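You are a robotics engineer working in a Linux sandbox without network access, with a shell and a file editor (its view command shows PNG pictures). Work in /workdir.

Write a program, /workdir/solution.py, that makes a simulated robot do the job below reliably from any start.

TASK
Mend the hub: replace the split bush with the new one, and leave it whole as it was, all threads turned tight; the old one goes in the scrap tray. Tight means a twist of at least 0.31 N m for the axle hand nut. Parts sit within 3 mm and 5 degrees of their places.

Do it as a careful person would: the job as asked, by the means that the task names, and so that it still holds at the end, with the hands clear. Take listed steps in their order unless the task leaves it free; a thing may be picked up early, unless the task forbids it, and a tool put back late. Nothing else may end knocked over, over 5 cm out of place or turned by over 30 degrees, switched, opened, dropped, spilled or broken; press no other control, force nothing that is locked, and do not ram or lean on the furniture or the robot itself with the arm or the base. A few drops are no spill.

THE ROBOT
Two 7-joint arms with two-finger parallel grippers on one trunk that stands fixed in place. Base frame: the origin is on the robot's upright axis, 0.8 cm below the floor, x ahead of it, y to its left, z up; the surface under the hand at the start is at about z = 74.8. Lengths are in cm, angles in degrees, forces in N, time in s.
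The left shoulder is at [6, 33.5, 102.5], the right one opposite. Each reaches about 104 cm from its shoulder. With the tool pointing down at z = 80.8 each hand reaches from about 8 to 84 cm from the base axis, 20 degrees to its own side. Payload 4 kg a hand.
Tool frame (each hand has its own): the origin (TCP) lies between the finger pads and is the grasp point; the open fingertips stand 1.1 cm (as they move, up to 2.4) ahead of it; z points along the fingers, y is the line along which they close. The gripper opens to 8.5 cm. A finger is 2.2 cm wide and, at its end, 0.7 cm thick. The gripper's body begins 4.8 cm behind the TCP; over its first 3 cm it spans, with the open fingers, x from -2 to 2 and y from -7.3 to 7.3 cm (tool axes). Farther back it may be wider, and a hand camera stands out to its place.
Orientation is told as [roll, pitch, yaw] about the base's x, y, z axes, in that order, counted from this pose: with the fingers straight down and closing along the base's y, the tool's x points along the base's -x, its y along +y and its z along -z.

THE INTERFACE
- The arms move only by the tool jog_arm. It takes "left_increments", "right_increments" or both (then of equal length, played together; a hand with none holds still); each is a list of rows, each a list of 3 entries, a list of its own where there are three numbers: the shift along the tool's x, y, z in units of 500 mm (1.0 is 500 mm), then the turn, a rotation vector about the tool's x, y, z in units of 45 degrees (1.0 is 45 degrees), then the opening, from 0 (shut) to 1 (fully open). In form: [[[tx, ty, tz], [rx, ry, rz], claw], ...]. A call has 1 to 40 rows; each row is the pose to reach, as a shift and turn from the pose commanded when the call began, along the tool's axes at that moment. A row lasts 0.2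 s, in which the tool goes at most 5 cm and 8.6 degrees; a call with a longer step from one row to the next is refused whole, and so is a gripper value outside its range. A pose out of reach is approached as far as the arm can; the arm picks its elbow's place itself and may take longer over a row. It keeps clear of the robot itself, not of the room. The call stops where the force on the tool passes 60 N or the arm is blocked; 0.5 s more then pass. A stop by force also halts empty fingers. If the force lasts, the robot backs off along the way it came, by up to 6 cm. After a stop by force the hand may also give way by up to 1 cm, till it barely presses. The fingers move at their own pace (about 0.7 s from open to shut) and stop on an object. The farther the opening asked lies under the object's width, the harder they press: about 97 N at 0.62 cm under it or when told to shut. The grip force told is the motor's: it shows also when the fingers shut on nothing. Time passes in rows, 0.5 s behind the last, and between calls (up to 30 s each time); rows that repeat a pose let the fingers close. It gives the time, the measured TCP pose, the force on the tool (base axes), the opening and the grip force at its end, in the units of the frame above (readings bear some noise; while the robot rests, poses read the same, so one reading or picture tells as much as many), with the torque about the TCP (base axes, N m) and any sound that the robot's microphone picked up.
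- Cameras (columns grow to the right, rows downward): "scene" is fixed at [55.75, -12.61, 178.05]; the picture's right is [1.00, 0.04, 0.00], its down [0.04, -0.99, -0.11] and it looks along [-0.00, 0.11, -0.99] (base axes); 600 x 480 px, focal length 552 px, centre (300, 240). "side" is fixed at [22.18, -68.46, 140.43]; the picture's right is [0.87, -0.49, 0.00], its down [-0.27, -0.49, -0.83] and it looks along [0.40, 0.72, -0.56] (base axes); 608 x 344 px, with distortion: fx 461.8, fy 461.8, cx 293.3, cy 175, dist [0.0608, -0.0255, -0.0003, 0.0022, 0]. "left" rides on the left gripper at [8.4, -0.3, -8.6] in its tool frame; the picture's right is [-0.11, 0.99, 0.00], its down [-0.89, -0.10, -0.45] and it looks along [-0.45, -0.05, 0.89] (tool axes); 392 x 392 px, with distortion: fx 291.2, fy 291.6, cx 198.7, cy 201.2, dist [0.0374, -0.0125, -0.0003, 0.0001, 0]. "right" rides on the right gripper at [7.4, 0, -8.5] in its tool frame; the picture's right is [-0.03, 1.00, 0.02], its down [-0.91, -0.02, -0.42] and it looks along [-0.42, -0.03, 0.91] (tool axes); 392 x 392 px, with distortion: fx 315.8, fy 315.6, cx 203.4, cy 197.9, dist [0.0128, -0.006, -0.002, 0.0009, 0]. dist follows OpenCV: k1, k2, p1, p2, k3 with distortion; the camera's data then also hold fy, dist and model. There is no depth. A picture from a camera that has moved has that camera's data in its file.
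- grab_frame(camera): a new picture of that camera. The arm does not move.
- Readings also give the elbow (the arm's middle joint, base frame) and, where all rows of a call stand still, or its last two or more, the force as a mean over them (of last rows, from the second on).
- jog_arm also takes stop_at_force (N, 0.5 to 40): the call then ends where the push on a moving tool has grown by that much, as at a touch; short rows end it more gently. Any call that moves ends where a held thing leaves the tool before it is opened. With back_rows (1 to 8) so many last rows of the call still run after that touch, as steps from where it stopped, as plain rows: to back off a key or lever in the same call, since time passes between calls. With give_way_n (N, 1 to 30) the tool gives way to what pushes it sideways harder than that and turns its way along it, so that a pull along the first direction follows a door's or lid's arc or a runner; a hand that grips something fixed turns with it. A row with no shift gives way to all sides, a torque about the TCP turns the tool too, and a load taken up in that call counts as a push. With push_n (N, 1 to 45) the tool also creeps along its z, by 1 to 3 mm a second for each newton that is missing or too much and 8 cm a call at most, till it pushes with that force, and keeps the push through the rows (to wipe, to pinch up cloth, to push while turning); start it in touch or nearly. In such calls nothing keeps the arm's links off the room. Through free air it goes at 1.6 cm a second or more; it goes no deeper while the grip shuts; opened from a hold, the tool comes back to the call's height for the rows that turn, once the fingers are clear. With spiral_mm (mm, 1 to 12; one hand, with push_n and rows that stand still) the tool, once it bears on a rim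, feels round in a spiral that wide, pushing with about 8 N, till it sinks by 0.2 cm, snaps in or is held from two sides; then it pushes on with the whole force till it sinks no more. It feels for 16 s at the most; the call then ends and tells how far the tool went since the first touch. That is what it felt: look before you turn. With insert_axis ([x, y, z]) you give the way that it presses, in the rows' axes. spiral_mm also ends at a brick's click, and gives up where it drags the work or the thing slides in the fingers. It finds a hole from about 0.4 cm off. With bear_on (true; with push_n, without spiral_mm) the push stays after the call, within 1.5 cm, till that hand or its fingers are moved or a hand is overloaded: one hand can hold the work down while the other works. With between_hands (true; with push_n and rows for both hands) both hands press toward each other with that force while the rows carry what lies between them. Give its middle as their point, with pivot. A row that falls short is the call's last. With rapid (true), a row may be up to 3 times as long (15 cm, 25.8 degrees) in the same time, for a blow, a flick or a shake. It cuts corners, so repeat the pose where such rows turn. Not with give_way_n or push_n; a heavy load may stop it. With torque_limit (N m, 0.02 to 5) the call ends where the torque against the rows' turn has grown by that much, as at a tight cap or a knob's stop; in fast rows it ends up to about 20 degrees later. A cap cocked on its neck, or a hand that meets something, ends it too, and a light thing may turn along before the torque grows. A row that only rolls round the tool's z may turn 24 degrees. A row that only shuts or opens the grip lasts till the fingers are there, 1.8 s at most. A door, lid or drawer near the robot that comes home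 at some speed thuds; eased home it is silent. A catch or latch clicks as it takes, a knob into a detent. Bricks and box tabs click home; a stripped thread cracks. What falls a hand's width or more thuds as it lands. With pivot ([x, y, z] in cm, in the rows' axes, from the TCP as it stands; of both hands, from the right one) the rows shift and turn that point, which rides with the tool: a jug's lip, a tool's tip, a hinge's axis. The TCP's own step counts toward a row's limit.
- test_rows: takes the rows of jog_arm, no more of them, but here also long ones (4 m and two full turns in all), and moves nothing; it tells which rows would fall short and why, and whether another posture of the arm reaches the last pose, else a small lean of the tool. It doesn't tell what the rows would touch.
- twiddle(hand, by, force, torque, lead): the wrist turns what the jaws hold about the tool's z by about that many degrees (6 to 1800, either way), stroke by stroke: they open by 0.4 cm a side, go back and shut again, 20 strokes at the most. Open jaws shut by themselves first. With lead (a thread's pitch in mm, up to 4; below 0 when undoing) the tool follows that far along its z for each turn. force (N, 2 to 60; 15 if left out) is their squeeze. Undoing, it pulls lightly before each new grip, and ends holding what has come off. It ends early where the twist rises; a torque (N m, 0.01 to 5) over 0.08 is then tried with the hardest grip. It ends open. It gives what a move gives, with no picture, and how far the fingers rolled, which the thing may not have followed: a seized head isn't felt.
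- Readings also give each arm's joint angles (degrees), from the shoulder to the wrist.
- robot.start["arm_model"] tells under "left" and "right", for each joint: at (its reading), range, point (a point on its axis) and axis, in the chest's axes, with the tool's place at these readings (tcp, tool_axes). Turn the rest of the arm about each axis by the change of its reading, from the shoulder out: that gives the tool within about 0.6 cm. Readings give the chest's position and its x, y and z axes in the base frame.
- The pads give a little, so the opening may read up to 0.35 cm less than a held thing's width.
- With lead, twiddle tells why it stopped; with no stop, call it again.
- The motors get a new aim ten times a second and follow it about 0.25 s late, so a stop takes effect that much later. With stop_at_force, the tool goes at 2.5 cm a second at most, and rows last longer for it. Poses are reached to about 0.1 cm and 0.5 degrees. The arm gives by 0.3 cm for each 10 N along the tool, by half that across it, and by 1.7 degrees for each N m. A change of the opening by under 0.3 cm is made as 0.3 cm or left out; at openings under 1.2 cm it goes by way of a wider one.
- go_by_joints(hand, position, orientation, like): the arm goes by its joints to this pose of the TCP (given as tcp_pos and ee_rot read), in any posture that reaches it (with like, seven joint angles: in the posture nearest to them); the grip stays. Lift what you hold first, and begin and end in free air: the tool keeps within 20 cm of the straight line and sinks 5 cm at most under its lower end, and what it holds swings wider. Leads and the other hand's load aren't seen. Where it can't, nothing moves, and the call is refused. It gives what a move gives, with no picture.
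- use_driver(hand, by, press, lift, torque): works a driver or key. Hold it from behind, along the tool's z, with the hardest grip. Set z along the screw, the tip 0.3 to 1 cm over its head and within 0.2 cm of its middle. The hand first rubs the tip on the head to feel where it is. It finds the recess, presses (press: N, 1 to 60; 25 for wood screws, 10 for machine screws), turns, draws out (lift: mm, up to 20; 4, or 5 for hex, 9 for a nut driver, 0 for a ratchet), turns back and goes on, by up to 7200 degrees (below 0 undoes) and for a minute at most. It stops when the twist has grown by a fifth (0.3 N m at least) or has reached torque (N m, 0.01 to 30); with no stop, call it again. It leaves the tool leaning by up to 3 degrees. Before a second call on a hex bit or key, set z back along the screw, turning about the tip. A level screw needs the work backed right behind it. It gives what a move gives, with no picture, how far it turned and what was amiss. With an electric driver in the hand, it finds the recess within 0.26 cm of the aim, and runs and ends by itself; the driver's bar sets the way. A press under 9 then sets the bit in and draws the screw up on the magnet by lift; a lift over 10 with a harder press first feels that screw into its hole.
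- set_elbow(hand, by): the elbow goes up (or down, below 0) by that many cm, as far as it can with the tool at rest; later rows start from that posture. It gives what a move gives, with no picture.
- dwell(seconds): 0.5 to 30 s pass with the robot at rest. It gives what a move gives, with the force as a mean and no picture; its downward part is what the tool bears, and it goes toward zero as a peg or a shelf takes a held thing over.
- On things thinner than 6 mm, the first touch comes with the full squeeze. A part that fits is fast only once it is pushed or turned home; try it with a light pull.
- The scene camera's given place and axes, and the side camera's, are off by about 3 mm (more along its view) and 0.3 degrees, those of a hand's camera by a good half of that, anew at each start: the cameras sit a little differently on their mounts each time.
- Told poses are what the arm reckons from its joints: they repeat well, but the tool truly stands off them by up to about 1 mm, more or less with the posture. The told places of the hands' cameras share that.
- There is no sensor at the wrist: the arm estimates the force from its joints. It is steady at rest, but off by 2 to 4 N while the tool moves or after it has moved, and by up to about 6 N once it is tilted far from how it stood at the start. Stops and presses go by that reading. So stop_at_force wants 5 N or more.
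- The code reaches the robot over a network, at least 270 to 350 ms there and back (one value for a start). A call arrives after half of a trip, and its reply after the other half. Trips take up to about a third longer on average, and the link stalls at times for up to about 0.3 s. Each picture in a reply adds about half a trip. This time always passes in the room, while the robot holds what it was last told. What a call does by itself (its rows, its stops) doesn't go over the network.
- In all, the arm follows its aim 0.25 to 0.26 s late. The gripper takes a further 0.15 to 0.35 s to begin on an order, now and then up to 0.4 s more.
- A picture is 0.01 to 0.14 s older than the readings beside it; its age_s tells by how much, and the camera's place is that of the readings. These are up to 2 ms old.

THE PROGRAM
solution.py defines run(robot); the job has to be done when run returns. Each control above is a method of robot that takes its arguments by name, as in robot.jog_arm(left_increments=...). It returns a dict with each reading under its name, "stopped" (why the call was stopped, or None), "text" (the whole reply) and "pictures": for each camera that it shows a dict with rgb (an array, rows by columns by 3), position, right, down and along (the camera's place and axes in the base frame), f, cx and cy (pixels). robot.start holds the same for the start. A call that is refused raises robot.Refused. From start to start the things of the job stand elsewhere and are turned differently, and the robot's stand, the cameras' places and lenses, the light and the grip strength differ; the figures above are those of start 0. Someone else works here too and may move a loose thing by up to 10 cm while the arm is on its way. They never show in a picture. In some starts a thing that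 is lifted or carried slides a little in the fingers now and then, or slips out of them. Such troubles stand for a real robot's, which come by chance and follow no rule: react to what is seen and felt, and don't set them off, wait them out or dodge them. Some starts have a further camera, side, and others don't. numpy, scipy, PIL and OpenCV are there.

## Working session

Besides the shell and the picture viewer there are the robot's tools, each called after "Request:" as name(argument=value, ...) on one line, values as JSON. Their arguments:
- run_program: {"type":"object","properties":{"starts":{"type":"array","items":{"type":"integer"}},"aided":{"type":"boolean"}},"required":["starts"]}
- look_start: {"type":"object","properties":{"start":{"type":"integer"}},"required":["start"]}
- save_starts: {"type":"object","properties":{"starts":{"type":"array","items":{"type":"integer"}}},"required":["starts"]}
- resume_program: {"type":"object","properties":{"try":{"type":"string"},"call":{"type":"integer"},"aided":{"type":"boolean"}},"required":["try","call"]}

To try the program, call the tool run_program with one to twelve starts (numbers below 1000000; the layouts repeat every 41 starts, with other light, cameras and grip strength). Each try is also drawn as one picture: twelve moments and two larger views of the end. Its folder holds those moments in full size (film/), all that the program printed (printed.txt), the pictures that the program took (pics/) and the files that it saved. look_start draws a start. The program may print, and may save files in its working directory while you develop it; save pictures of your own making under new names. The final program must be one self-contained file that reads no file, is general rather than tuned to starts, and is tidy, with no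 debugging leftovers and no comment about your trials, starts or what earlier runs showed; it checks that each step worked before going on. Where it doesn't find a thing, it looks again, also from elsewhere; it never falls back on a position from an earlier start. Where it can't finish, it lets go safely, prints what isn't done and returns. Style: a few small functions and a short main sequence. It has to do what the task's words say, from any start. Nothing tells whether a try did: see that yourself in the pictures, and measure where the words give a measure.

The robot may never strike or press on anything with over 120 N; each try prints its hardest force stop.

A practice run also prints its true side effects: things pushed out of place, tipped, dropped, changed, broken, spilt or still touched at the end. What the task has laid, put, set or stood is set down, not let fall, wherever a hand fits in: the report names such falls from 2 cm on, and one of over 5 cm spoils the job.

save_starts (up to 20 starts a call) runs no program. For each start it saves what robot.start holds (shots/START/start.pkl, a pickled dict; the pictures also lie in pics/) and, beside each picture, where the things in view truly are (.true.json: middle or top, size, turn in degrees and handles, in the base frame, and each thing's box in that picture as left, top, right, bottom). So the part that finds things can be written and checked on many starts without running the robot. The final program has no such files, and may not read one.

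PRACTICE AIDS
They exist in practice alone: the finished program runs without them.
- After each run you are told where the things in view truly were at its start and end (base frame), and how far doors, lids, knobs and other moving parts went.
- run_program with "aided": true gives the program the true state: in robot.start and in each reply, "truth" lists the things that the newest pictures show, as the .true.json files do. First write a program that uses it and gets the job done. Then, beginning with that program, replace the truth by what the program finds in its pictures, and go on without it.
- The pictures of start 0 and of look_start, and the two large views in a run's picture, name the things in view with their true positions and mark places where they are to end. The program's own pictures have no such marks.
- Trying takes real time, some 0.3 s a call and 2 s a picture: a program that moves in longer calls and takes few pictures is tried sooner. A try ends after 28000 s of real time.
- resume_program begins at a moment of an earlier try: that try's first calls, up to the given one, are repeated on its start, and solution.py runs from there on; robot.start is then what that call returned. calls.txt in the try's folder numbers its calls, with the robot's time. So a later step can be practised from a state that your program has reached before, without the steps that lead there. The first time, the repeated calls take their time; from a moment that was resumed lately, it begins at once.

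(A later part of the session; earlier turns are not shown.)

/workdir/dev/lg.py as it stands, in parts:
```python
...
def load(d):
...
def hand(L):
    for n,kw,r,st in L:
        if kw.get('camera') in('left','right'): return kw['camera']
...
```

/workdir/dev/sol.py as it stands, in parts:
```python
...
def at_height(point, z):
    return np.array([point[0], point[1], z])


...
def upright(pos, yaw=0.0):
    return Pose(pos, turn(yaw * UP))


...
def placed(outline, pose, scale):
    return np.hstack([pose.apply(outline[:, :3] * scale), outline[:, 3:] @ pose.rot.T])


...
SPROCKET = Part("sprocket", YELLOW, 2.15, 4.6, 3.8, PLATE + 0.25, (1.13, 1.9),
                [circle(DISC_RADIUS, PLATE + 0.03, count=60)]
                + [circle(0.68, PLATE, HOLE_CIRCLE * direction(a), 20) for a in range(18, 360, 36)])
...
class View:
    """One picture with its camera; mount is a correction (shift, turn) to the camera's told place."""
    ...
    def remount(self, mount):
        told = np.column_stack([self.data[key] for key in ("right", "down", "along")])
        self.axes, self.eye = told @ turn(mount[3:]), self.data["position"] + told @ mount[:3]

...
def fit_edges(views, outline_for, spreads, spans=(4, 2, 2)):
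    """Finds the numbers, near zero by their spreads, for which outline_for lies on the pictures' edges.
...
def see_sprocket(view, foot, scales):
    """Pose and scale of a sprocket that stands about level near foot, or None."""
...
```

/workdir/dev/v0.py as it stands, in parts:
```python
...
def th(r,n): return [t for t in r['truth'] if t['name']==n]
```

```bash
cd /workdir && cat dev/aided.py dev/logwrap.py dev/lg.py dev/track.py
```

```text
import numpy as np, cv2
from scipy.spatial.transform import Rotation as Rot
DOWN = np.diag([-1.0, 1.0, -1.0]); UP=np.array([0,0,1.]); REACH=73.0; WRIST=30.95
norm=np.linalg.norm
def turn(v): return Rot.from_rotvec(v, degrees=True).as_matrix()
def wrap(a, period=360): return (a+period/2) % period-period/2
def bearing(v): return np.degrees(np.arctan2(v[1], v[0]))
def split(R):
    axis=np.cross(UP,R[:,2]); lean=axis/max(norm(axis),1e-9)*np.degrees(np.arctan2(norm(axis),R[2,2]))
    return bearing((turn(-lean)@R)[:,0]), lean
class Arm:
    def __init__(s, robot, name):
        s.robot, s.name, s.claw = robot, name, 1.0
        s.shoulder=np.array(robot.start['chest position'])+robot.start['arm_model'][name]['point'][1]
        s.read(robot.start)
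    def read(s, r):
        s.last=r; s.pos=np.array(r[s.name+'_tcp_pos']); s.rot=Rot.from_euler('xyz', r[s.name+'_ee_rot'], degrees=True).as_matrix()
        s.width=r[s.name+'_gripper_width']; s.force=np.array(r[s.name+'_contact_force'])
        yaw,s.lean=split(s.rot); mid=bearing(s.pos+WRIST*s.rot[:,2]-r[s.name+'_elbow'])+180
        s.yaw=mid+wrap(yaw-mid)
        return r
    def middle(s,p): return bearing(p-s.shoulder)+180
    def within_reach(s,p,R):
        side=np.cross(p-s.shoulder,UP); side/=norm(side)
        for a in np.arange(0,60,.1):
            Q=turn(side*a)@R
            if norm(p+WRIST*Q[:,2]-s.shoulder)<REACH: break
        return Q
    def jog(s,poses,**kw):
        A=s.rot@DOWN
        rows=[[(A.T@(p-s.pos)/50).tolist(),(Rot.from_matrix(A.T@R@DOWN).as_rotvec(degrees=True)/45).tolist(),s.claw] for p,R in poses]
        return s.read(s.robot.jog_arm(**{s.name+'_increments':rows},**kw))
    def move(s,p,yaw=None,lean=np.zeros(3),step=3,**kw):
        p=np.array(p,float); yaw=s.yaw if yaw is None else s.middle(p)+wrap(yaw-s.middle(p))
        _,lean=split(s.within_reach(p,turn(lean)))
        n=int(max(1,np.ceil(norm(p-s.pos)/step),np.ceil((abs(yaw-s.yaw)+norm(lean-s.lean))/7)))
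        poses=[(s.pos+(p-s.pos)*k,turn(s.lean+(lean-s.lean)*k)@turn(UP*(s.yaw+(yaw-s.yaw)*k))) for k in np.arange(1,n+1)/n]
        poses.append(poses[-1])
        for i in range(0,len(poses),40):
            r=s.jog(poses[i:i+40],**kw)
            if r['stopped']: break
        if not kw and (r['stopped'] or norm(s.pos-p)>.35): print('  off',r['t'],(s.pos-p).round(2),r['stopped'])
        return r
    def grip(s,w):
        s.claw=min(1,w/8.5); return s.jog([(s.pos,s.rot)]*3)
    def pic(s): return s.robot.grab_frame(camera=s.name)
    def travel(s,p,yaw=None):
        z=max(s.safe,p[2])
        if s.pos[2]<s.safe-.5: s.move([*s.pos[:2],s.safe])
        s.move([p[0],p[1],z],s.middle(p) if yaw is None else yaw)
        if p[2]<z: s.move(p)
def run(robot):
    K={}
    def note(r):
        for t in r['truth']:
            if 'centre' not in t: continue
            if t['name']=='bush' and 'hub' in K and norm(np.array(t['centre'][:2])-K['hub'][:2])<5: continue
            K[t['name']]=t
    def at(n): return np.array([*K[n]['centre'][:2],K[n]['foot_top_z'][0]])
    note(robot.start); K['hub']=at('axle hand nut')
    arms=[Arm(robot,n) for n in ('left','right')]
    for a in arms: a.move(a.shoulder+[32,np.sign(a.shoulder[1])*22,3],a.middle(a.shoulder+[32,np.sign(a.shoulder[1])*22,3])+np.sign(a.yaw-a.middle(a.pos))*90)
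    note(robot.grab_frame(camera='scene'))
    table=at('bush')[2]; hub=at('axle hand nut'); hub[2]=table; sc=K['pinned sprocket']['size'][0]/18.1; hyaw=K['pinned sprocket']['yaw']
    a=min(arms,key=lambda a:norm(a.shoulder-hub)); a.safe=table+12*sc+6.3
    m=a.middle(hub); out=turn(UP*(m-180))[:,0]
    a.travel(hub+UP*27-out*4,m); a.pic()
    for tw in (-120,120,0): a.move(hub+UP*18,m+tw); a.pic()
    obs=[(hub,11),(at('scrap tray'),8),(at('bush'),3)]
    def spot(r):
        best=None
        for x in range(40,75):
            for y in range(-70,70):
                p=np.array([x,y,table]); d=norm((p-a.shoulder)[:2]); fw=(p-hub)@turn(UP*(hyaw+90))[:,0]
                if 38<d<66 and -22+r<fw<12-r and all(norm(p-o)>r+q+3 for o,q in obs) and (best is None or norm(p-hub)<norm(best-hub)): best=p
        obs.append((best,r)); return best
    def take(p,yaw,w):
        a.travel(np.array([p[0],p[1],a.safe]),yaw); a.grip(w); note(a.pic()); a.move(p+UP,step=2); a.move(p); a.grip(0); note(a.pic())
        a.move(p+UP*2,step=.4); a.move([p[0],p[1],a.safe],step=1.5); note(a.pic())
    def put(p,yaw,w,above=2.5):
        a.travel(np.array([p[0],p[1],a.safe]),yaw); note(a.pic()); a.move(p+UP*above); a.move(p+UP*above); note(a.pic())
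        a.move(p-UP*.6,step=.25,stop_at_force=8); print(' put',round(a.pos[2]-p[2],2),a.width,end=';'); note(a.pic()); a.grip(w); a.move([p[0],p[1],a.safe]); note(a.pic())
    def find(n):
        for i in range(3):
            p=at(n); a.travel(p+UP*(9 if n!='pinned sprocket' else 14)); note(a.pic()); note(robot.grab_frame(camera='scene'))
            if norm(at(n)-p)<.5: break
            print(' moved',n,(at(n)-p).round(1))
        return at(n)
    S={n:spot(r) for n,r in (('pinned sprocket',10),('axle hand nut',3),('axle spacer',3))}
    a.grip(6); a.move(hub+UP*(9.8*sc+2.5),step=1.5); a.pic()
    for i in range(6):
        r=a.read(robot.twiddle(hand=a.name,by=-1800,lead=-1.8,force=20))
        if r['stopped'] and 'come off' in r['stopped']: break
        a.move([hub[0],hub[1],a.pos[2]]); a.pic()
    a.claw=0; a.pic(); a.move([hub[0],hub[1],a.safe],step=1); a.pic()
    put(S['axle hand nut']+UP*2.4,None,6)
    take(hub+UP*(8.4*sc+2.55),m,5); put(S['axle spacer']+UP*2.55,None,5)
    take(hub+UP*(8.4*sc+.6),m,6.5); put(S['pinned sprocket']+UP*(4.6*sc+.6),None,7)
    a.travel(hub+UP*18,m); note(a.pic()); a.move(hub+UP*18,m+100); note(a.pic())
    seat=at('split bush'); y=bearing(hub-seat); y=m+np.clip(wrap(y-m),-155,155)
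    take(seat+UP*(1.4*sc+2.5),y,3.8); note(robot.grab_frame(camera='scene'))
    put(at('scrap tray')+UP*(.4+1.4*sc+2.5),None,4)
    p=find('bush')
    if split(a.within_reach(p+UP*4,np.eye(3)))[1].any():
        take(p+UP*(1.4*sc+2.3),None,4.5); lean=split(a.within_reach(p+UP*4,np.eye(3)))[1]; q=spot(3)+UP*(1.4*sc+2.3); yy=a.yaw
        a.move([q[0],q[1],a.safe],yy,lean); a.move(q+UP*2,yy,lean); a.move(q-UP,yy,lean,step=.25,stop_at_force=7); a.grip(4.5); p=find('bush')
    take(p+UP*(1.4*sc+2.55),None,4.5); put(seat+UP*(1.4*sc+2.55),y,3.8)
    p=find('pinned sprocket'); sy=K['pinned sprocket']['yaw']; p-=.08*turn(UP*sy)[:,0]; ym=a.middle(p)
    take(p+UP*(4.6*sc+.6),ym,6.5); put(hub+UP*(8.4*sc+.6),ym+hyaw-sy,6.5,7)
    take(find('axle spacer')+UP*2.55,None,5); put(hub+UP*(8.4*sc+2.55),m,5,4.5)
    take(find('axle hand nut')+UP*2.5,None,6); put(hub+UP*(10.85*sc+2.5),m,6)
    z=table+10.85*sc+2.3
    for i in range(6):
        a.move([hub[0],hub[1],z],step=1.5); a.pic()
        r=a.read(robot.twiddle(hand=a.name,by=1800,lead=1.8,force=20,torque=.6)); z-=r['fingers rolled']/360*.18
        if r['stopped']: print(r['stopped']); break
    a.pic(); a.move(hub+UP*20); a.pic(); a.move(hub+UP*30-out*15)


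# ---- development wrapper ----
import pickle as _pk, traceback as _tb, time as _time
_inner_run = run
class _Log:
    def __init__(s, robot):
        s._r = robot; s.start = robot.start; s.Refused = robot.Refused; s.log = []; s._keep('start', {}, robot.start)
    def _keep(s, name, kw, r):
        import inspect
        q = dict(r); q['pictures'] = {c: dict(p, rgb=cv2.imencode('.png', p['rgb'])[1]) for c, p in r.get('pictures', {}).items()}
        st = [f.function for f in inspect.stack(0)[2:12]]
        st = st[:st.index('run')] if 'run' in st else st
        s.log.append((name, {k: (v if 'increments' not in k else (len(v), v[-1])) for k, v in kw.items()}, q, st[::-1]))
    def __getattr__(s, name):
        f = getattr(s._r, name)
        def g(**kw):
            r = f(**kw); s._keep(name, kw, r); return r
        return g
def run(robot):
    w = _Log(robot); t0 = _time.process_time()
    try: _inner_run(w)
    finally:
        _pk.dump(w.log, open('log.pkl', 'wb')); print('cpu', round(_time.process_time()-t0))
import pickle,sys,numpy as np,cv2,glob
from scipy.spatial.transform import Rotation as Rot
def load(d):
    if not d.startswith('runs'): d='runs/'+d
    L=pickle.load(open(glob.glob(d+'/**/log.pkl',recursive=True)[0],'rb'))
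    last={}
    for n,kw,r,st in L:
        for p in r['pictures'].values(): p['rgb']=cv2.imdecode(p['rgb'],1)
        for k,v in last.items():
            if k.startswith(('left_','right_')) or k=='t': r.setdefault(k,v)
        last=r
    return L
def hand(L):
    for n,kw,r,st in L:
        if kw.get('camera') in('left','right'): return kw['camera']
if __name__=='__main__':
    L=load(sys.argv[1]); h=hand(L)
    if len(sys.argv)>2:
        for i in range(int(sys.argv[2]),min(len(L),int(sys.argv[3]))):
            n,kw,r,st=L[i]
            if h+'_tcp_pos' not in r: print(i,n,r.get('text','')[:200]); continue
            ex=[l for l in r['text'].split('\n') if not l.startswith(('left','right','chest','t:','stopped'))]
            print(i,r['t'],'>'.join(x for x in st if x not in('call','jog','<listcomp>'))[-40:],n[:4],*[f'{k}={v}' for k,v in kw.items() if 'incr' not in k and k!='hand'],*([] if n=='grab_frame' else [r[h+'_tcp_pos'],r[h+'_ee_rot'],'F',r[h+'_contact_force'],'w',r[h+'_gripper_width'],(r['stopped'] or '')[:80],*ex]))
    else:
        for i,(n,kw,r,st) in enumerate(L):
            if n=='grab_frame' and r[h+'_finger_force']>20:
                R=Rot.from_euler('xyz',r[h+'_ee_rot'],degrees=True).as_matrix()
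                c=[(np.linalg.norm(np.array(t['centre'])-r[h+'_tcp_pos']+2.2*R[:,2]),k) for k,t in enumerate(r['truth']) if 'centre' in t]
                if not c: continue
                t=r['truth'][min(c)[1]]
                print(i,t['name'][-6:],(R.T@(np.array(t['centre'])-r[h+'_tcp_pos'])).round(2),'tilt',t['tilt'],'w',r[h+'_gripper_width'],'z',r[h+'_tcp_pos'][2],end=' | ' if i%2 else '\n')
import sys; sys.path.insert(0,'dev')
from lg import *
L=load(sys.argv[1]); last={}
for i,(n,kw,r,st) in enumerate(L):
    for t in r.get('truth',[]):
        if t['name'] in sys.argv[2:] and 'centre' in t:
            k=(tuple(t['centre']),t['tilt'])
            if not any(np.linalg.norm(np.array(k[0])-o[0])<.25 and abs(k[1]-o[1])<3 for o in last.setdefault(t['name'],[])): print(i,t['name'][-6:],t['centre'],t['tilt'],end='; '); last[t['name']].append(k)
```

```bash
cd /workdir && cat dev/v0.py dev/mont.py dev/sol.py
```

```text
import cv2, numpy as np
from scipy.optimize import least_squares
from scipy.spatial.transform import Rotation
from numpy.linalg import norm
UP=np.array([0,0,1.])
def turn(v): return Rotation.from_rotvec(v, degrees=True).as_matrix()
def wrap(a, period=360): return (a+period/2) % period-period/2
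class View:
    def __init__(self, picture, mount=np.zeros(6)):
        self.data = picture
        self.rgb = cv2.GaussianBlur(picture["rgb"].astype(np.float32), (0, 0), 0.6)
        self.remount(mount)
    def remount(self, mount):
        told = np.column_stack([self.data[k] for k in ("right", "down", "along")])
        self.axes, self.eye = told @ turn(mount[3:]), self.data["position"] + told @ mount[:3]
    def project(self, points):
        d, local = self.data, (points - self.eye) @ self.axes
        depth = np.maximum(local[..., 2], 1e-3)
        x, y = np.clip(local[..., 0] / depth, -1.2, 1.2), np.clip(local[..., 1] / depth, -1.2, 1.2)
        k1, k2, p1, p2, k3 = d.get("dist", np.zeros(5))
        r2 = x * x + y * y
        gain = 1 + r2 * (k1 + r2 * (k2 + r2 * k3))
        u = x * gain + 2 * p1 * x * y + p2 * (r2 + 2 * x * x)
        v = y * gain + 2 * p2 * x * y + p1 * (r2 + 2 * y * y)
        return np.stack([d["f"] * u + d["cx"] - 0.5, d.get("fy", d["f"]) * v + d["cy"] - 0.5], -1)
    def sample(self, uv):
        uv = uv.astype(np.float32)
        return cv2.remap(self.rgb, uv[..., 0], uv[..., 1], cv2.INTER_LINEAR)
    def edges(self, points, outward, span):
        uv = self.project(points)
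        along = self.project(points + 0.01 * outward) - uv
        normal = along[:, ::-1] * [1, -1] / norm(along, axis=1, keepdims=True)
        steps = np.arange(-span - 1, span + 1.1, 0.5)
        prof = self.sample(uv[:, None] + steps[:, None] * normal[:, None])
        g = norm(prof[:, 2:] - prof[:, :-2], axis=2) * (prof.sum(2).min(1) > 0)[:, None]
        steps = steps[1:-1]
        k = 1 + np.argmax((g * np.exp(-0.5 * (steps / span) ** 2))[:, 1:-1] * ((g[:, 1:-1] >= g[:, :-2]) & (g[:, 1:-1] >= g[:, 2:])), axis=1)
        a, b, c = (g[np.arange(len(k)), k + i] for i in (-1, 0, 1))
        shift = steps[k] + np.clip(0.25 * (a - c) / np.minimum(a - 2 * b + c, -1e-6), -.25, .25)
        return uv + shift[:, None] * normal, normal, np.clip((b - 3) / 10, 0, 1) * (b >= np.maximum(a, c))
def circle(r,z,c=(0,0),n=32):
    a=np.arange(n)*2*np.pi/n
    return np.column_stack([c[0]+r*np.cos(a),c[1]+r*np.sin(a),z+0*a,-np.sin(a),np.cos(a),0*a])
def fit(views, model, x0, sigma, spans=(6,3,2), mount=None):
    x0=np.array(x0,float); x=x0.copy()
    for span in spans:
        if mount is not None: [v.remount(x[mount]) for v in views]
        m=model(x); E=[v.edges(m[:,:3],m[:,3:],span) for v in views]
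        def res(x,raw=False):
            if mount is not None: [v.remount(x[mount]) for v in views]
            P=model(x)[:,:3]
            e=np.concatenate([((v.project(P)-t)*n).sum(1) for v,(t,n,w) in zip(views,E)]); w=np.concatenate([w for t,n,w in E])
            if raw: return e,w
            c=span/5
            return np.r_[w*np.sign(e)*c*np.sqrt(np.log1p((e/c)**2)),(x-x0)/sigma]
        x=least_squares(res,x,max_nfev=20).x
    e,w=res(x,True)
    return x,np.mean(w*(abs(e)<.8))
def draw(v,P,z=2,col=(255,0,255)):
    im=cv2.resize(v.data['rgb'][...,::-1],None,fx=z,fy=z,interpolation=cv2.INTER_CUBIC)
    for u in v.project(P): cv2.circle(im,tuple(np.round((u+.5)*z-.5).astype(int).tolist()),0 if z<3 else 1,col,-1)
    return im
def th(r,n): return [t for t in r['truth'] if t['name']==n]
import sys,cv2,numpy as np
out,cols,scale=sys.argv[1],int(sys.argv[2]),float(sys.argv[3])
ims=[cv2.imread(f) for f in sys.argv[4:]]
ims=[cv2.resize(i,None,fx=scale,fy=scale,interpolation=cv2.INTER_CUBIC if scale>1 else cv2.INTER_AREA) for i in ims]
h=max(i.shape[0] for i in ims);w=max(i.shape[1] for i in ims)
rows=-(-len(ims)//cols)
M=np.zeros((rows*h,cols*w,3),np.uint8)
for k,i in enumerate(ims):
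    M[k//cols*h:k//cols*h+i.shape[0],k%cols*w:k%cols*w+i.shape[1]]=i
cv2.imwrite(out,M)
"""Mend the rear hub: strip it, swap the split bush for the new one and build it up again.

The arm nearest to the hub does the work. The fixed camera gives rough places; exact ones come
from fitting the parts' circular edges in the hand camera's pictures. Units: cm, degrees, N.
"""
from typing import NamedTuple

import cv2
import numpy as np
from numpy.linalg import norm
from scipy import ndimage
from scipy.optimize import least_squares
from scipy.spatial.transform import Rotation

AHEAD, ACROSS, UP = np.eye(3)
TOOL_AXES = np.diag([-1.0, 1.0, -1.0])  # of a hand with no roll, pitch or yaw
FULL_OPENING = 8.5
HAND_LENGTH = 30.95  # wrist to TCP
REACH = 73.0  # shoulder to wrist
ROUGH_TABLE_HEIGHT = 74.0  # only aims the first look
TIGHTENING_TORQUE = 0.6  # N m; at least 0.31 is asked for

# The hub's proportions. Heights count from the table; all are multiplied by the measured scale.
SEAT_CIRCLE, HOLE_CIRCLE, DISC_RADIUS, SPROCKET_RADIUS, FLANGE_RADIUS = 4.09, 7.0, 4.77, 9.1, 6.2
FLANGE_TOP, PLATE_TOP, THREAD_MOUTH, AXLE_TOP = 4.2, 6.4, 10.7, 12.0
THREAD_PITCH = 0.175
TRAY_SIZE, TRAY_FLOOR, TRAY_RIM = (9.6, 12.4), 0.4, 2.9

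# Hue ranges.
YELLOW, BROWN, RED = (30, 72), (8, 55), (-35, 20)


class Trouble(Exception):
    """A step has not worked."""


class Retry(Trouble):
    """A part was missed, lost or badly held: it has to be found and taken again."""


# ---------------------------------------------------------------- geometry

def turn(vector):
    return Rotation.from_rotvec(vector, degrees=True).as_matrix()


def wrap(angle, period=360):
    return (angle + period / 2) % period - period / 2


def bearing(vector):
    return np.degrees(np.arctan2(vector[1], vector[0]))


def direction(angle):
    angle = np.radians(angle)
    return np.stack([np.cos(angle), np.sin(angle), 0 * angle], -1)


def apart(a, b):
    """Distance as seen from above."""
    return norm((a - b)[..., :2], axis=-1)


def at_height(point, z):
    return np.array([point[0], point[1], z])


def level_grid(centre, half, cell):
    steps = np.arange(-round(half / cell), round(half / cell) + 1) * cell
    return centre + steps[:, None, None] * AHEAD + steps[None, :, None] * ACROSS


class Pose(NamedTuple):
    """Place and attitude of a part's foot or of the TCP; upright is the identity."""
    pos: np.ndarray
    rot: np.ndarray = np.eye(3)

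    def __matmul__(self, other):
        return Pose(self.apply(other.pos), self.rot @ other.rot)

    def apply(self, points):
        return points @ self.rot.T + self.pos

    def inverse(self):
        return Pose(-self.pos @ self.rot, self.rot.T)

    def raised(self, height):
        return Pose(self.pos + height * UP, self.rot)

    def nudged(self, change):
        return self @ Pose(change[:3], turn(change[3:]))

    @property
    def lean(self):
        axis = np.cross(UP, self.rot[:, 2])
        return axis / max(norm(axis), 1e-9) * np.degrees(np.arctan2(norm(axis), self.rot[2, 2]))

    @property
    def yaw(self):
        return bearing((turn(-self.lean) @ self.rot)[:, 0])


def upright(pos, yaw=0.0):
    return Pose(pos, turn(yaw * UP))


def circle(radius, height, centre=np.zeros(3), count=40):
    """Rows of a point and its tangent."""
    angles = np.arange(count) * 360 / count
    return np.hstack([centre + radius * direction(angles) + height * UP, direction(angles + 90)])


def placed(outline, pose, scale):
    return np.hstack([pose.apply(outline[:, :3] * scale), outline[:, 3:] @ pose.rot.T])


class Part:
    """A round part: radius where it is gripped, height, height of its foot on the hub,
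    height of the fingertips over its foot, and the circular edges on its top."""

    def __init__(self, name, hue, radius, height, seat, grip, rings, more=()):
        self.name, self.hue, self.radius, self.height = name, hue, radius, height
        self.seat, self.grip, self.rings = seat, grip, rings
        self.outline = np.vstack([circle(ring, height) for ring in rings] + list(more))


PLATE = 2.6  # the sprocket's face over the ends of its pins
SPROCKET = Part("sprocket", YELLOW, 2.15, 4.6, 3.8, PLATE + 0.25, (1.13, 1.9),
                [circle(DISC_RADIUS, PLATE + 0.03, count=60)]
                + [circle(0.68, PLATE, HOLE_CIRCLE * direction(a), 20) for a in range(18, 360, 36)])
NUT = Part("hand nut", None, 2.07, 1.7, 9.8, 0.2, (0.62, 1.8))
SPACER = Part("spacer", RED, 1.58, 1.4, 8.4, 0.2, (1.1, 1.55))
OLD_BUSH = Part("split bush", BROWN, 1.28, 2.6, 2.8, 0.8, (0.56, 0.76, 1.25))
NEW_BUSH = Part("new bush", YELLOW, 1.28, 2.6, 2.8, 0.8, (0.56, 0.76, 1.25))


# ---------------------------------------------------------------- vision

class View:
    """One picture with its camera; mount is a correction (shift, turn) to the camera's told place."""

    def __init__(self, picture, mount=np.zeros(6)):
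        self.data = picture
        self.rgb = cv2.GaussianBlur(picture["rgb"].astype(np.float32), (0, 0), 0.6)
        self.remount(mount)

    def remount(self, mount):
        told = np.column_stack([self.data[key] for key in ("right", "down", "along")])
        self.axes, self.eye = told @ turn(mount[3:]), self.data["position"] + told @ mount[:3]

    def project(self, points):
        data, local = self.data, (points - self.eye) @ self.axes
        x, y = np.moveaxis(np.clip(local[..., :2] / np.maximum(local[..., 2:], 1e-3), -1.2, 1.2), -1, 0)
        k1, k2, p1, p2, k3 = data.get("dist", np.zeros(5))
        r2 = x * x + y * y
        gain = 1 + r2 * (k1 + r2 * (k2 + r2 * k3))
        u = x * gain + 2 * p1 * x * y + p2 * (r2 + 2 * x * x)
        v = y * gain + 2 * p2 * x * y + p1 * (r2 + 2 * y * y)
        return np.stack([data["f"] * u + data["cx"], data.get("fy", data["f"]) * v + data["cy"]], -1) - 0.5

    def sample(self, pixels):
        """Colours at a 2-D array of pixels; NaN outside the picture."""
        pixels = pixels.astype(np.float32)
        colours = cv2.remap(self.rgb, pixels, None, cv2.INTER_LINEAR)
        colours[((pixels < 0) | (pixels > np.array(self.rgb.shape[1::-1]) - 1)).any(-1)] = np.nan
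        return colours

    def colours(self, points):
        return self.sample(self.project(points).reshape(len(points), -1, 2)).reshape(points.shape)

    def edges(self, outline, span):
        """The best edge within span pixels across each outline point: pixel, normal and weight."""
        pixels = self.project(outline[:, :3])
        along = self.project(outline[:, :3] + 0.01 * outline[:, 3:]) - pixels
        normals = along[:, ::-1] * [1, -1] / (norm(along, axis=1, keepdims=True) + 1e-9)
        steps = np.arange(-span - 1, span + 1.1, 0.5)
        profiles = self.sample(pixels[:, None] + steps[:, None] * normals[:, None])
        slope = np.nan_to_num(norm(profiles[:, 2:] - profiles[:, :-2], axis=2))
        before, here, after, steps = slope[:, :-2], slope[:, 1:-1], slope[:, 2:], steps[2:-2]
        peaks = here * (here >= np.maximum(before, after))
        best = np.arange(len(pixels)), np.argmax(np.sqrt(peaks) * np.exp(-0.5 * (steps / span) ** 2), axis=1)
        fine = 0.25 * (before - after)[best] / np.minimum((before - 2 * here + after)[best], -1e-6)
        shift = steps[best[1]] + np.clip(fine, -0.25, 0.25)
        return pixels + shift[:, None] * normals, normals, np.clip((peaks[best] - 2) / 6, 0, 1)


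def has_hue(colours, hues, saturation=0.4):
    hsv = cv2.cvtColor(np.nan_to_num(colours).reshape(-1, 1, 3), cv2.COLOR_RGB2HSV).reshape(colours.shape)
    return ((hsv[..., 0] - hues[0]) % 360 < hues[1] - hues[0]) & (hsv[..., 1] > saturation) & (hsv[..., 2] > 25)


def fit_edges(views, outline_for, spreads, spans=(4, 2, 2)):
    """Finds the numbers, near zero by their spreads, for which outline_for lies on the pictures' edges.
    Also gives the share of the outline that does."""
    spreads = np.array(spreads, float)
    free, numbers = spreads > 0, np.zeros(len(spreads))

    def misses(values):
        numbers[free] = values
        points = outline_for(numbers)[:, :3]
        return ((np.vstack([view.project(points) for view in views]) - pixels) * normals).sum(1)

    def cost(values):
        miss = misses(values)
        robust = np.sign(miss) * span / 5 * np.sqrt(np.log1p((5 * miss / span) ** 2))
        return np.concatenate([weights * robust, values / spreads[free]])

    for span in spans:
        outline = outline_for(numbers)
        pixels, normals, weights = map(np.concatenate, zip(*[view.edges(outline, span) for view in views]))
        left = misses(least_squares(cost, numbers[free], max_nfev=15).x)
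    return numbers, np.mean(weights * (abs(left) < 0.8))


def fit_pose(views, outline, pose, scale, spreads, spans=(4, 2, 2)):
    """Refines a pose; spreads tell how far it may shift along and turn about its own axes."""
    change, share = fit_edges(views, lambda c: placed(outline, pose.nudged(c), scale), spreads, spans)
    return pose.nudged(change), share


def match_rings(view, centre, half, radii, cell=0.07):
    """Level places round centre, and how well level rings of these radii show at each."""
    grid = level_grid(centre, half + max(radii), cell)
    slope_x, slope_y = np.nan_to_num(np.gradient(view.colours(grid), axis=(0, 1)))
    edges = ((slope_x + 1j * slope_y) ** 2).sum(-1)
    edges /= abs(edges) + 20
    offsets = level_grid(np.zeros(3), max(radii) + 2 * cell, cell) @ [1, 1j, 0]
    bands = [np.exp(-((abs(offsets) - radius) / cell) ** 2) for radius in radii]
    kernel = sum(band / band.sum() for band in bands) / len(bands) * np.exp(2j * np.angle(offsets))
    score = sum(cv2.filter2D(part(edges).copy(), -1, part(kernel).copy()) for part in (np.real, np.imag))
    return grid, score * (apart(grid, centre) <= half)


def best_places(grid, score, spacing, least, count):
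    """The highest peaks of a score, best first; spacing is in cells."""
    peaks = (score == ndimage.maximum_filter(score, spacing)) & (score > least)
    return grid[peaks][np.argsort(-score[peaks])[:count]]


def patches(grid, mask, least, most):
    """The points of each connected patch of a mask whose area lies in a range, largest first."""
    labels, count = ndimage.label(mask)
    areas = np.bincount(labels.ravel())[1:] * apart(grid[0, 0], grid[0, 1]) ** 2
    return [grid[labels == k + 1] for k in np.argsort(-areas) if least < areas[k] < most]


def sprocket_sightings(view, grid):
    """Places in a level grid where a yellow ring as large as the sprocket shows."""
    cell = apart(grid[0, 0], grid[0, 1])
    radius = norm(level_grid(np.zeros(3), 13, cell), axis=-1)
    zones = [(radius > 5.3) & (radius < 8), radius < 4, (radius > 10.5) & (radius < 13)]
    kernel = sum(sign * zone / zone.sum() for sign, zone in zip((1, -1, -1), zones))
    score = cv2.filter2D(has_hue(view.colours(grid), YELLOW, 0.33).astype(float), -1, kernel)
    return best_places(grid, score, round(15 / cell), 0.3, 2)


def sprocket_yaw(view, centre, scale):
    """The bearing of a pin, from the ten holes and the five bolt heads round the centre of the face."""
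    angles = np.arange(360)
    holes = ~has_hue(view.colours(centre + scale * HOLE_CIRCLE * direction(angles)), YELLOW, 0.25)
    yaw = np.degrees(np.angle((holes * np.exp(10j * np.radians(angles))).sum())) / 10 + 18

    def bolt_brightness(first):
        heads = centre + scale * (SEAT_CIRCLE * direction(first + 72 * np.arange(5)) + 0.25 * UP)
        return np.sort(np.nan_to_num(view.colours(heads)).min(1))[1:4].sum()

    return max(yaw, yaw + 36, key=bolt_brightness)


def see_sprocket(view, foot, scales):
    """Pose and scale of a sprocket that stands about level near foot, or None."""
    face = foot + np.mean(scales) * PLATE * UP
    for rough in sprocket_sightings(view, level_grid(face, 25, 0.25)):
        matches = [(*match_rings(view, rough, 2.5, [scale * DISC_RADIUS]), scale) for scale in scales]
        grid, score, scale = max(matches, key=lambda match: match[1].max())
        centre = grid.reshape(-1, 3)[score.argmax()]
        pose = upright(centre - scale * PLATE * UP, sprocket_yaw(view, centre, scale))
        pose, share = fit_pose([view], SPROCKET.outline, pose, scale, [1, 1, 1, 5, 5, 5], (8, 6, 4, 2, 2))
        if share > 0.45:
            return pose, scale
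    return None


def bare_table(view, grid, hub):
    """Where in the grid the picture shows the table top that lies round the hub."""
    logs = np.log(cv2.GaussianBlur(np.nan_to_num(view.colours(grid)), (0, 0), 1) + 8)
    around = (abs(apart(grid, hub) - 20) < 6) & (logs.min(-1) > 3)
    change = logs - np.median(logs[around], axis=0)
    tint = norm(change - change.mean(-1, keepdims=True), axis=-1)
    bare = ndimage.binary_opening((tint < 0.075) & (abs(change.mean(-1)) < 0.45), iterations=2)
    return ndimage.binary_propagation(bare & around, mask=bare)
```

```bash
cd /workdir && ls runs/009_start1 && ls runs/009_start1/pics | head -100 | tr '\n' ' ' && python3 dev/mont.py pics/m.png 10 0.5 $(ls runs/009_start1/pics/*.png | grep -v -e scene -e side | head -90)
```

```text
calls.txt
film
film.png
log.pkl
pics
printed.txt
solution.py
000_left.json 000_left.png 000_right.json 000_right.png 000_scene.json 000_scene.png 000_side.json 000_side.png 004_scene.json 004_scene.png 007_left.json 007_left.png 010_left.json 010_left.png 013_left.json 013_left.png 016_left.json 016_left.png 019_left.json 019_left.png 024_left.json 024_left.png 028_left.json 028_left.png 031_left.json 031_left.png 033_left.json 033_left.png 035_left.json 035_left.png 039_left.json 039_left.png 041_left.json 041_left.png 044_left.json 044_left.png 048_left.json 048_left.png 052_left.json 052_left.png 055_left.json 055_left.png 058_left.json 058_left.png 061_left.json 061_left.png 063_left.json 063_left.png 066_left.json 066_left.png 070_left.json 070_left.png 074_left.json 074_left.png 077_left.json 077_left.png 080_left.json 080_left.png 083_left.json 083_left.png 085_left.json 085_left.png 088_left.json 088_left.png 092_left.json 092_left.png 094_left.json 094_left.png 098_left.json 098_left.png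 103_left.json 103_left.png 106_left.json 106_left.png 107_scene.json 107_scene.png 109_left.json 109_left.png 112_left.json 112_left.png 114_left.json 114_left.png 117_left.json 117_left.png 121_left.json 121_left.png 122_scene.json 122_scene.png 126_left.json 126_left.png 130_left.json 130_left.png 133_left.json 133_left.png 136_left.json 136_left.png 139_left.json 139_left.png 141_left.json 141_left.png 
```

View /workdir/pics/m.png

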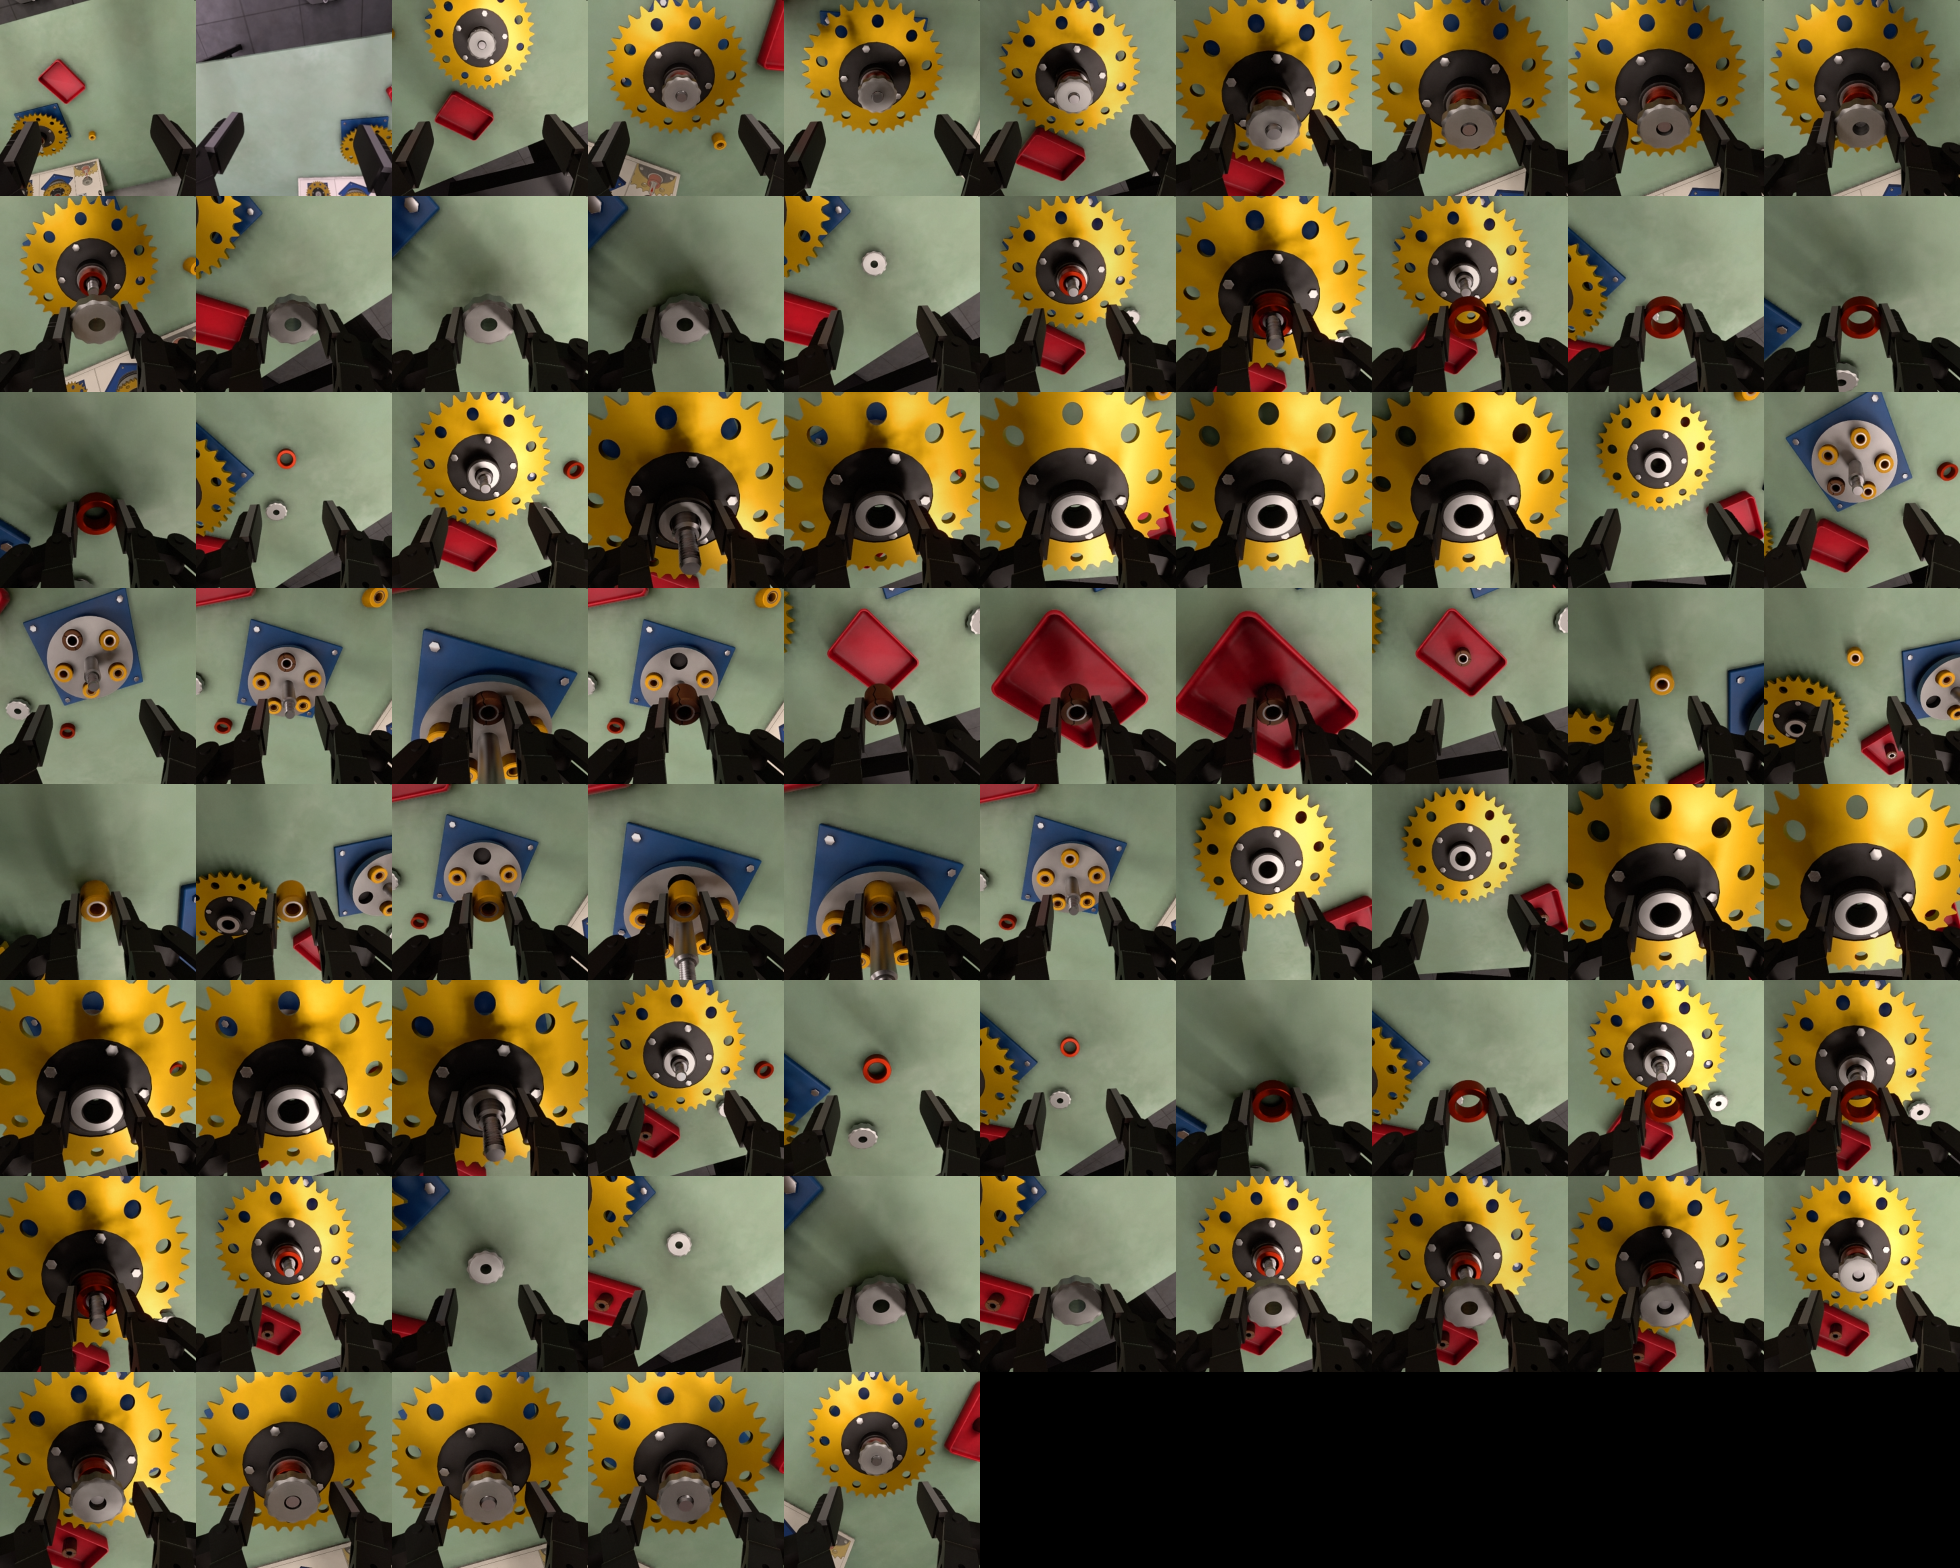

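View /workdir/start0/pics/000_side.png

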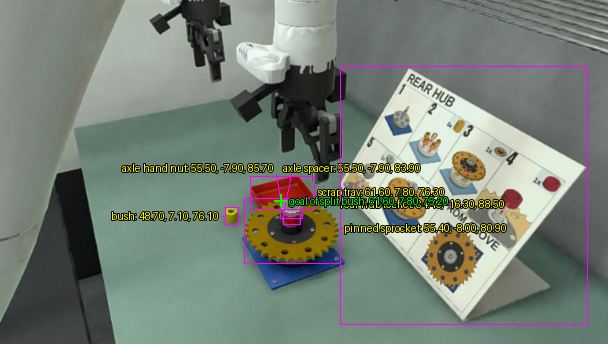

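```bash
cd /workdir && python3 dev/track.py 009_start1 bush; echo; python3 dev/lg.py 009_start1 100 146 | cut -c1-170
cat > dev/cal.py <<'E'
import sys; sys.path.insert(0,'dev')
from sol import *
from lg import load,hand
from v0 import draw,th
def calibrate(L):
    h=hand(L); G=[(i,r) for i,(n,kw,r,st) in enumerate(L) if kw.get('camera')==h]
    table=min(t['foot_top_z'][0] for n,kw,r,st in L[:12] for t in r.get('truth',[]) if t['name']=='bush')
    c=th(G[0][1],'axle hand nut')[0]['centre']
    views=[View(r['pictures'][h]) for i,r in G[:4]]
    pose,scale=see_sprocket(views[0],at_height(c,table+3.8),np.arange(.84,1.17,.02))
    def outline_for(n):
        for v in views: v.remount(n[4:])
        s=scale+n[3]
        return placed(SPROCKET.outline,upright(at_height(pose.pos[:2]+n[:2],table+s*SPROCKET.seat),pose.yaw+n[2]),s)
    n,share=fit_edges(views,outline_for,[1,1,5,.05]+[.2]*6,(10,8,6,4,2,2))
    return upright(at_height(pose.pos[:2]+n[:2],table),pose.yaw+n[2]),scale+n[3],n[4:],share,G,h
if __name__=='__main__':
    for s in (1,4,5,7,28,29):
        L=load(f'009_start{s}'); hub,sc,m,share,G,h=calibrate(L); print(s,hub.pos.round(2),round(sc,3),m.round(2),round(share,2),th(G[0][1],'axle hand nut')[0]['centre'])
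E
python3 dev/cal.py
```

```text
0 bush [73.8, 36.6, 76.2] 0; 77 bush [64.4, 18.0, 79.1] 0; 77 bush [68.1, 14.8, 79.1] 0; 77 bush [72.3, 17.3, 79.1] 0; 77 bush [71.2, 22.1, 79.1] 0; 114 bush [73.8, 36.6, 78.3] 0; 115 bush [73.7, 36.7, 90.7] 1; 117 bush [66.4, 22.5, 90.9] 0; 119 bush [66.4, 22.5, 81.6] 0; 122 bush [66.4, 22.5, 80.3] 1; 124 bush [66.3, 22.5, 79.1] 0; 
100 361.8 put>move jog_ [50.91, 27.94, 93.42] [0.0, 0.0, 172.9] F [-0.3, -0.2, -0.5] w 4.01 
101 361.8 put>pic grab camera=left
102 365.2 find>travel>move jog_ [73.8, 36.55, 93.32] [0.1, -0.1, -177.2] F [0.3, 0.1, 0.0] w 4.01 
103 367.1 find>travel>move jog_ [73.78, 36.65, 83.86] [0.0, -0.1, -177.2] F [1.2, 1.5, -0.2] w 4.01 
104 367.1 find>pic grab camera=left
105 367.1 find grab camera=scene
106 370.1 take>travel>move jog_ [73.76, 36.61, 93.46] [0.1, 0.2, -177.2] F [0.1, 0.4, -0.5] w 4.01 
107 371.4 take>travel>move jog_ [73.76, 36.61, 93.44] [0.1, 0.2, -177.2] F [0.1, 0.4, -0.4] w 4.01 
108 373.3 take>grip jog_ [73.8, 36.59, 93.39] [-0.4, 0.0, -177.2] F [-1.0, 0.7, 0.2] w 4.52 
109 373.3 take>pic grab camera=left
110 376.3 take>move jog_ [73.83, 36.61, 79.86] [0.1, 0.2, -177.2] F [0.3, 0.1, -0.2] w 4.52 
111 377.6 take>move jog_ [73.83, 36.55, 78.88] [0.3, -0.3, -177.2] F [-0.1, 1.7, 0.5] w 4.52 
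112 379.7 take>grip jog_ [73.82, 36.55, 78.85] [0.3, -0.3, -177.2] F [-0.1, 1.7, 0.5] w 2.64 
113 379.7 take>pic grab camera=left
114 382.6 take>move jog_ [73.82, 36.55, 80.94] [0.1, 0.1, -177.2] F [-0.5, 0.9, -0.6] w 2.64 
115 385.4 take>move jog_ [73.75, 36.6, 93.31] [-0.4, 0.0, -177.2] F [0.3, 1.8, -0.9] w 2.64 
116 385.4 take>pic grab camera=left
117 390.5 put>travel>move jog_ [66.4, 22.5, 93.48] [0.0, -0.2, -59.8] F [-0.1, 2.2, -0.8] w 2.64 
118 390.5 put>pic grab camera=left
119 392.9 put>move jog_ [66.4, 22.49, 84.27] [0.0, -0.3, -59.9] F [0.7, 1.2, -1.0] w 2.64 
120 394.1 put>move jog_ [66.41, 22.5, 84.25] [0.1, 0.3, -59.8] F [-1.0, 1.4, -1.6] w 2.64 
121 394.1 put>pic grab camera=left
122 397.3 put>move jog_ stop_at_force=8 [66.39, 22.5, 82.9] [0.1, 0.3, -59.8] F [0.5, 1.2, -1.0] w 2.64 stopped in row 9 (left hand): the force on the tool changed by as 
123 397.3 put>pic grab camera=left
124 399.9 put>grip jog_ [66.4, 22.5, 82.95] [0.1, 0.2, -59.8] F [0.6, 1.2, -0.8] w 3.8 
125 401.8 put>move jog_ [66.48, 22.51, 93.4] [-0.2, 0.1, -59.8] F [0.3, 1.3, -1.0] w 3.8 
126 401.8 put>pic grab camera=left
127 406.6 find>travel>move jog_ [61.13, 46.99, 93.38] [0.4, 0.1, -165.6] F [-0.1, 1.2, 0.0] w 3.8 
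128 408.0 find>travel>move jog_ [61.13, 47.01, 88.79] [-0.1, -0.1, -165.6] F [0.3, -0.5, 0.4] w 3.8 
129 408.0 find>pic grab camera=left
130 408.0 find grab camera=scene
131 410.6 take>travel>move jog_ [61.13, 47.0, 93.47] [-0.1, 0.0, -165.6] F [0.4, 1.3, -0.5] w 3.8 
132 411.9 take>travel>move jog_ [61.23, 47.06, 93.41] [-0.1, 0.0, -165.6] F [0.9, 0.7, -1.2] w 3.8 
133 413.8 take>grip jog_ [61.23, 47.06, 93.41] [-0.1, 0.0, -166.1] F [0.0, 0.6, -0.9] w 6.48 
134 413.8 take>pic grab camera=left
135 416.8 take>move jog_ [61.1, 47.03, 81.16] [-0.1, 0.0, -166.1] F [2.4, 0.8, 1.2] w 6.48 
136 418.1 take>move jog_ [61.15, 47.05, 80.18] [-0.1, -0.1, -166.1] F [0.2, 0.9, 0.6] w 6.48 
137 420.7 take>grip jog_ [61.17, 47.12, 80.17] [0.2, 0.0, -166.1] F [0.8, 0.9, -0.2] w 4.28 
138 420.7 take>pic grab camera=left
139 423.5 take>move jog_ [61.21, 47.04, 82.15] [0.2, -0.1, -166.1] F [-0.6, 0.1, -10.7] w 4.24 
140 426.3 take>move jog_ [61.1, 47.08, 93.37] [-0.4, 0.0, -166.1] F [-0.5, 1.2, -10.6] w 4.24 
141 426.3 take>pic grab camera=left
142 430.0 put>travel>move jog_ [68.63, 18.86, 93.54] [0.1, 0.3, 175.4] F [0.4, -0.3, -9.8] w 4.24 
143 430.0 put>pic grab camera=left
144 432.6 put>move jog_ [68.45, 18.93, 91.02] [-0.1, -0.4, 175.4] F [0.0, 0.5, -11.1] w 4.24 
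145 433.9 put>move jog_ [68.48, 18.85, 91.06] [0.1, 0.2, 175.5] F [1.2, 1.0, -11.2] w 4.24 
1 [68.48 18.87 74.9 ] 1.022 [ 0.04  0.03 -0.21 -0.03 -0.14 -0.25] 0.79 [68.5, 18.9, 85.8]
4 [61.44 28.27 73.6 ] 0.937 [-0.01 -0.05 -0.06 -0.16 -0.03 -0.01] 0.83 [61.4, 28.2, 83.7]
5 [67.83 -2.5  73.2 ] 1.025 [ 0.05 -0.15  0.22 -0.24 -0.09 -0.  ] 0.78 [67.9, -2.5, 84.1]
7 [ 59.59 -11.51  74.9 ] 1.081 [ 0.07 -0.09  0.08  0.01 -0.08 -0.1 ] 0.83 [59.6, -11.5, 86.5]
28 [ 70.45 -19.17  73.3 ] 1.038 [-0.02  0.02  0.04 -0.04 -0.01 -0.02] 0.78 [70.4, -19.1, 84.5]
29 [69.38  1.47 74.1 ] 0.966 [ 0.12 -0.19 -0.13 -0.01  0.13  0.22] 0.84 [69.4, 1.5, 84.6]
```

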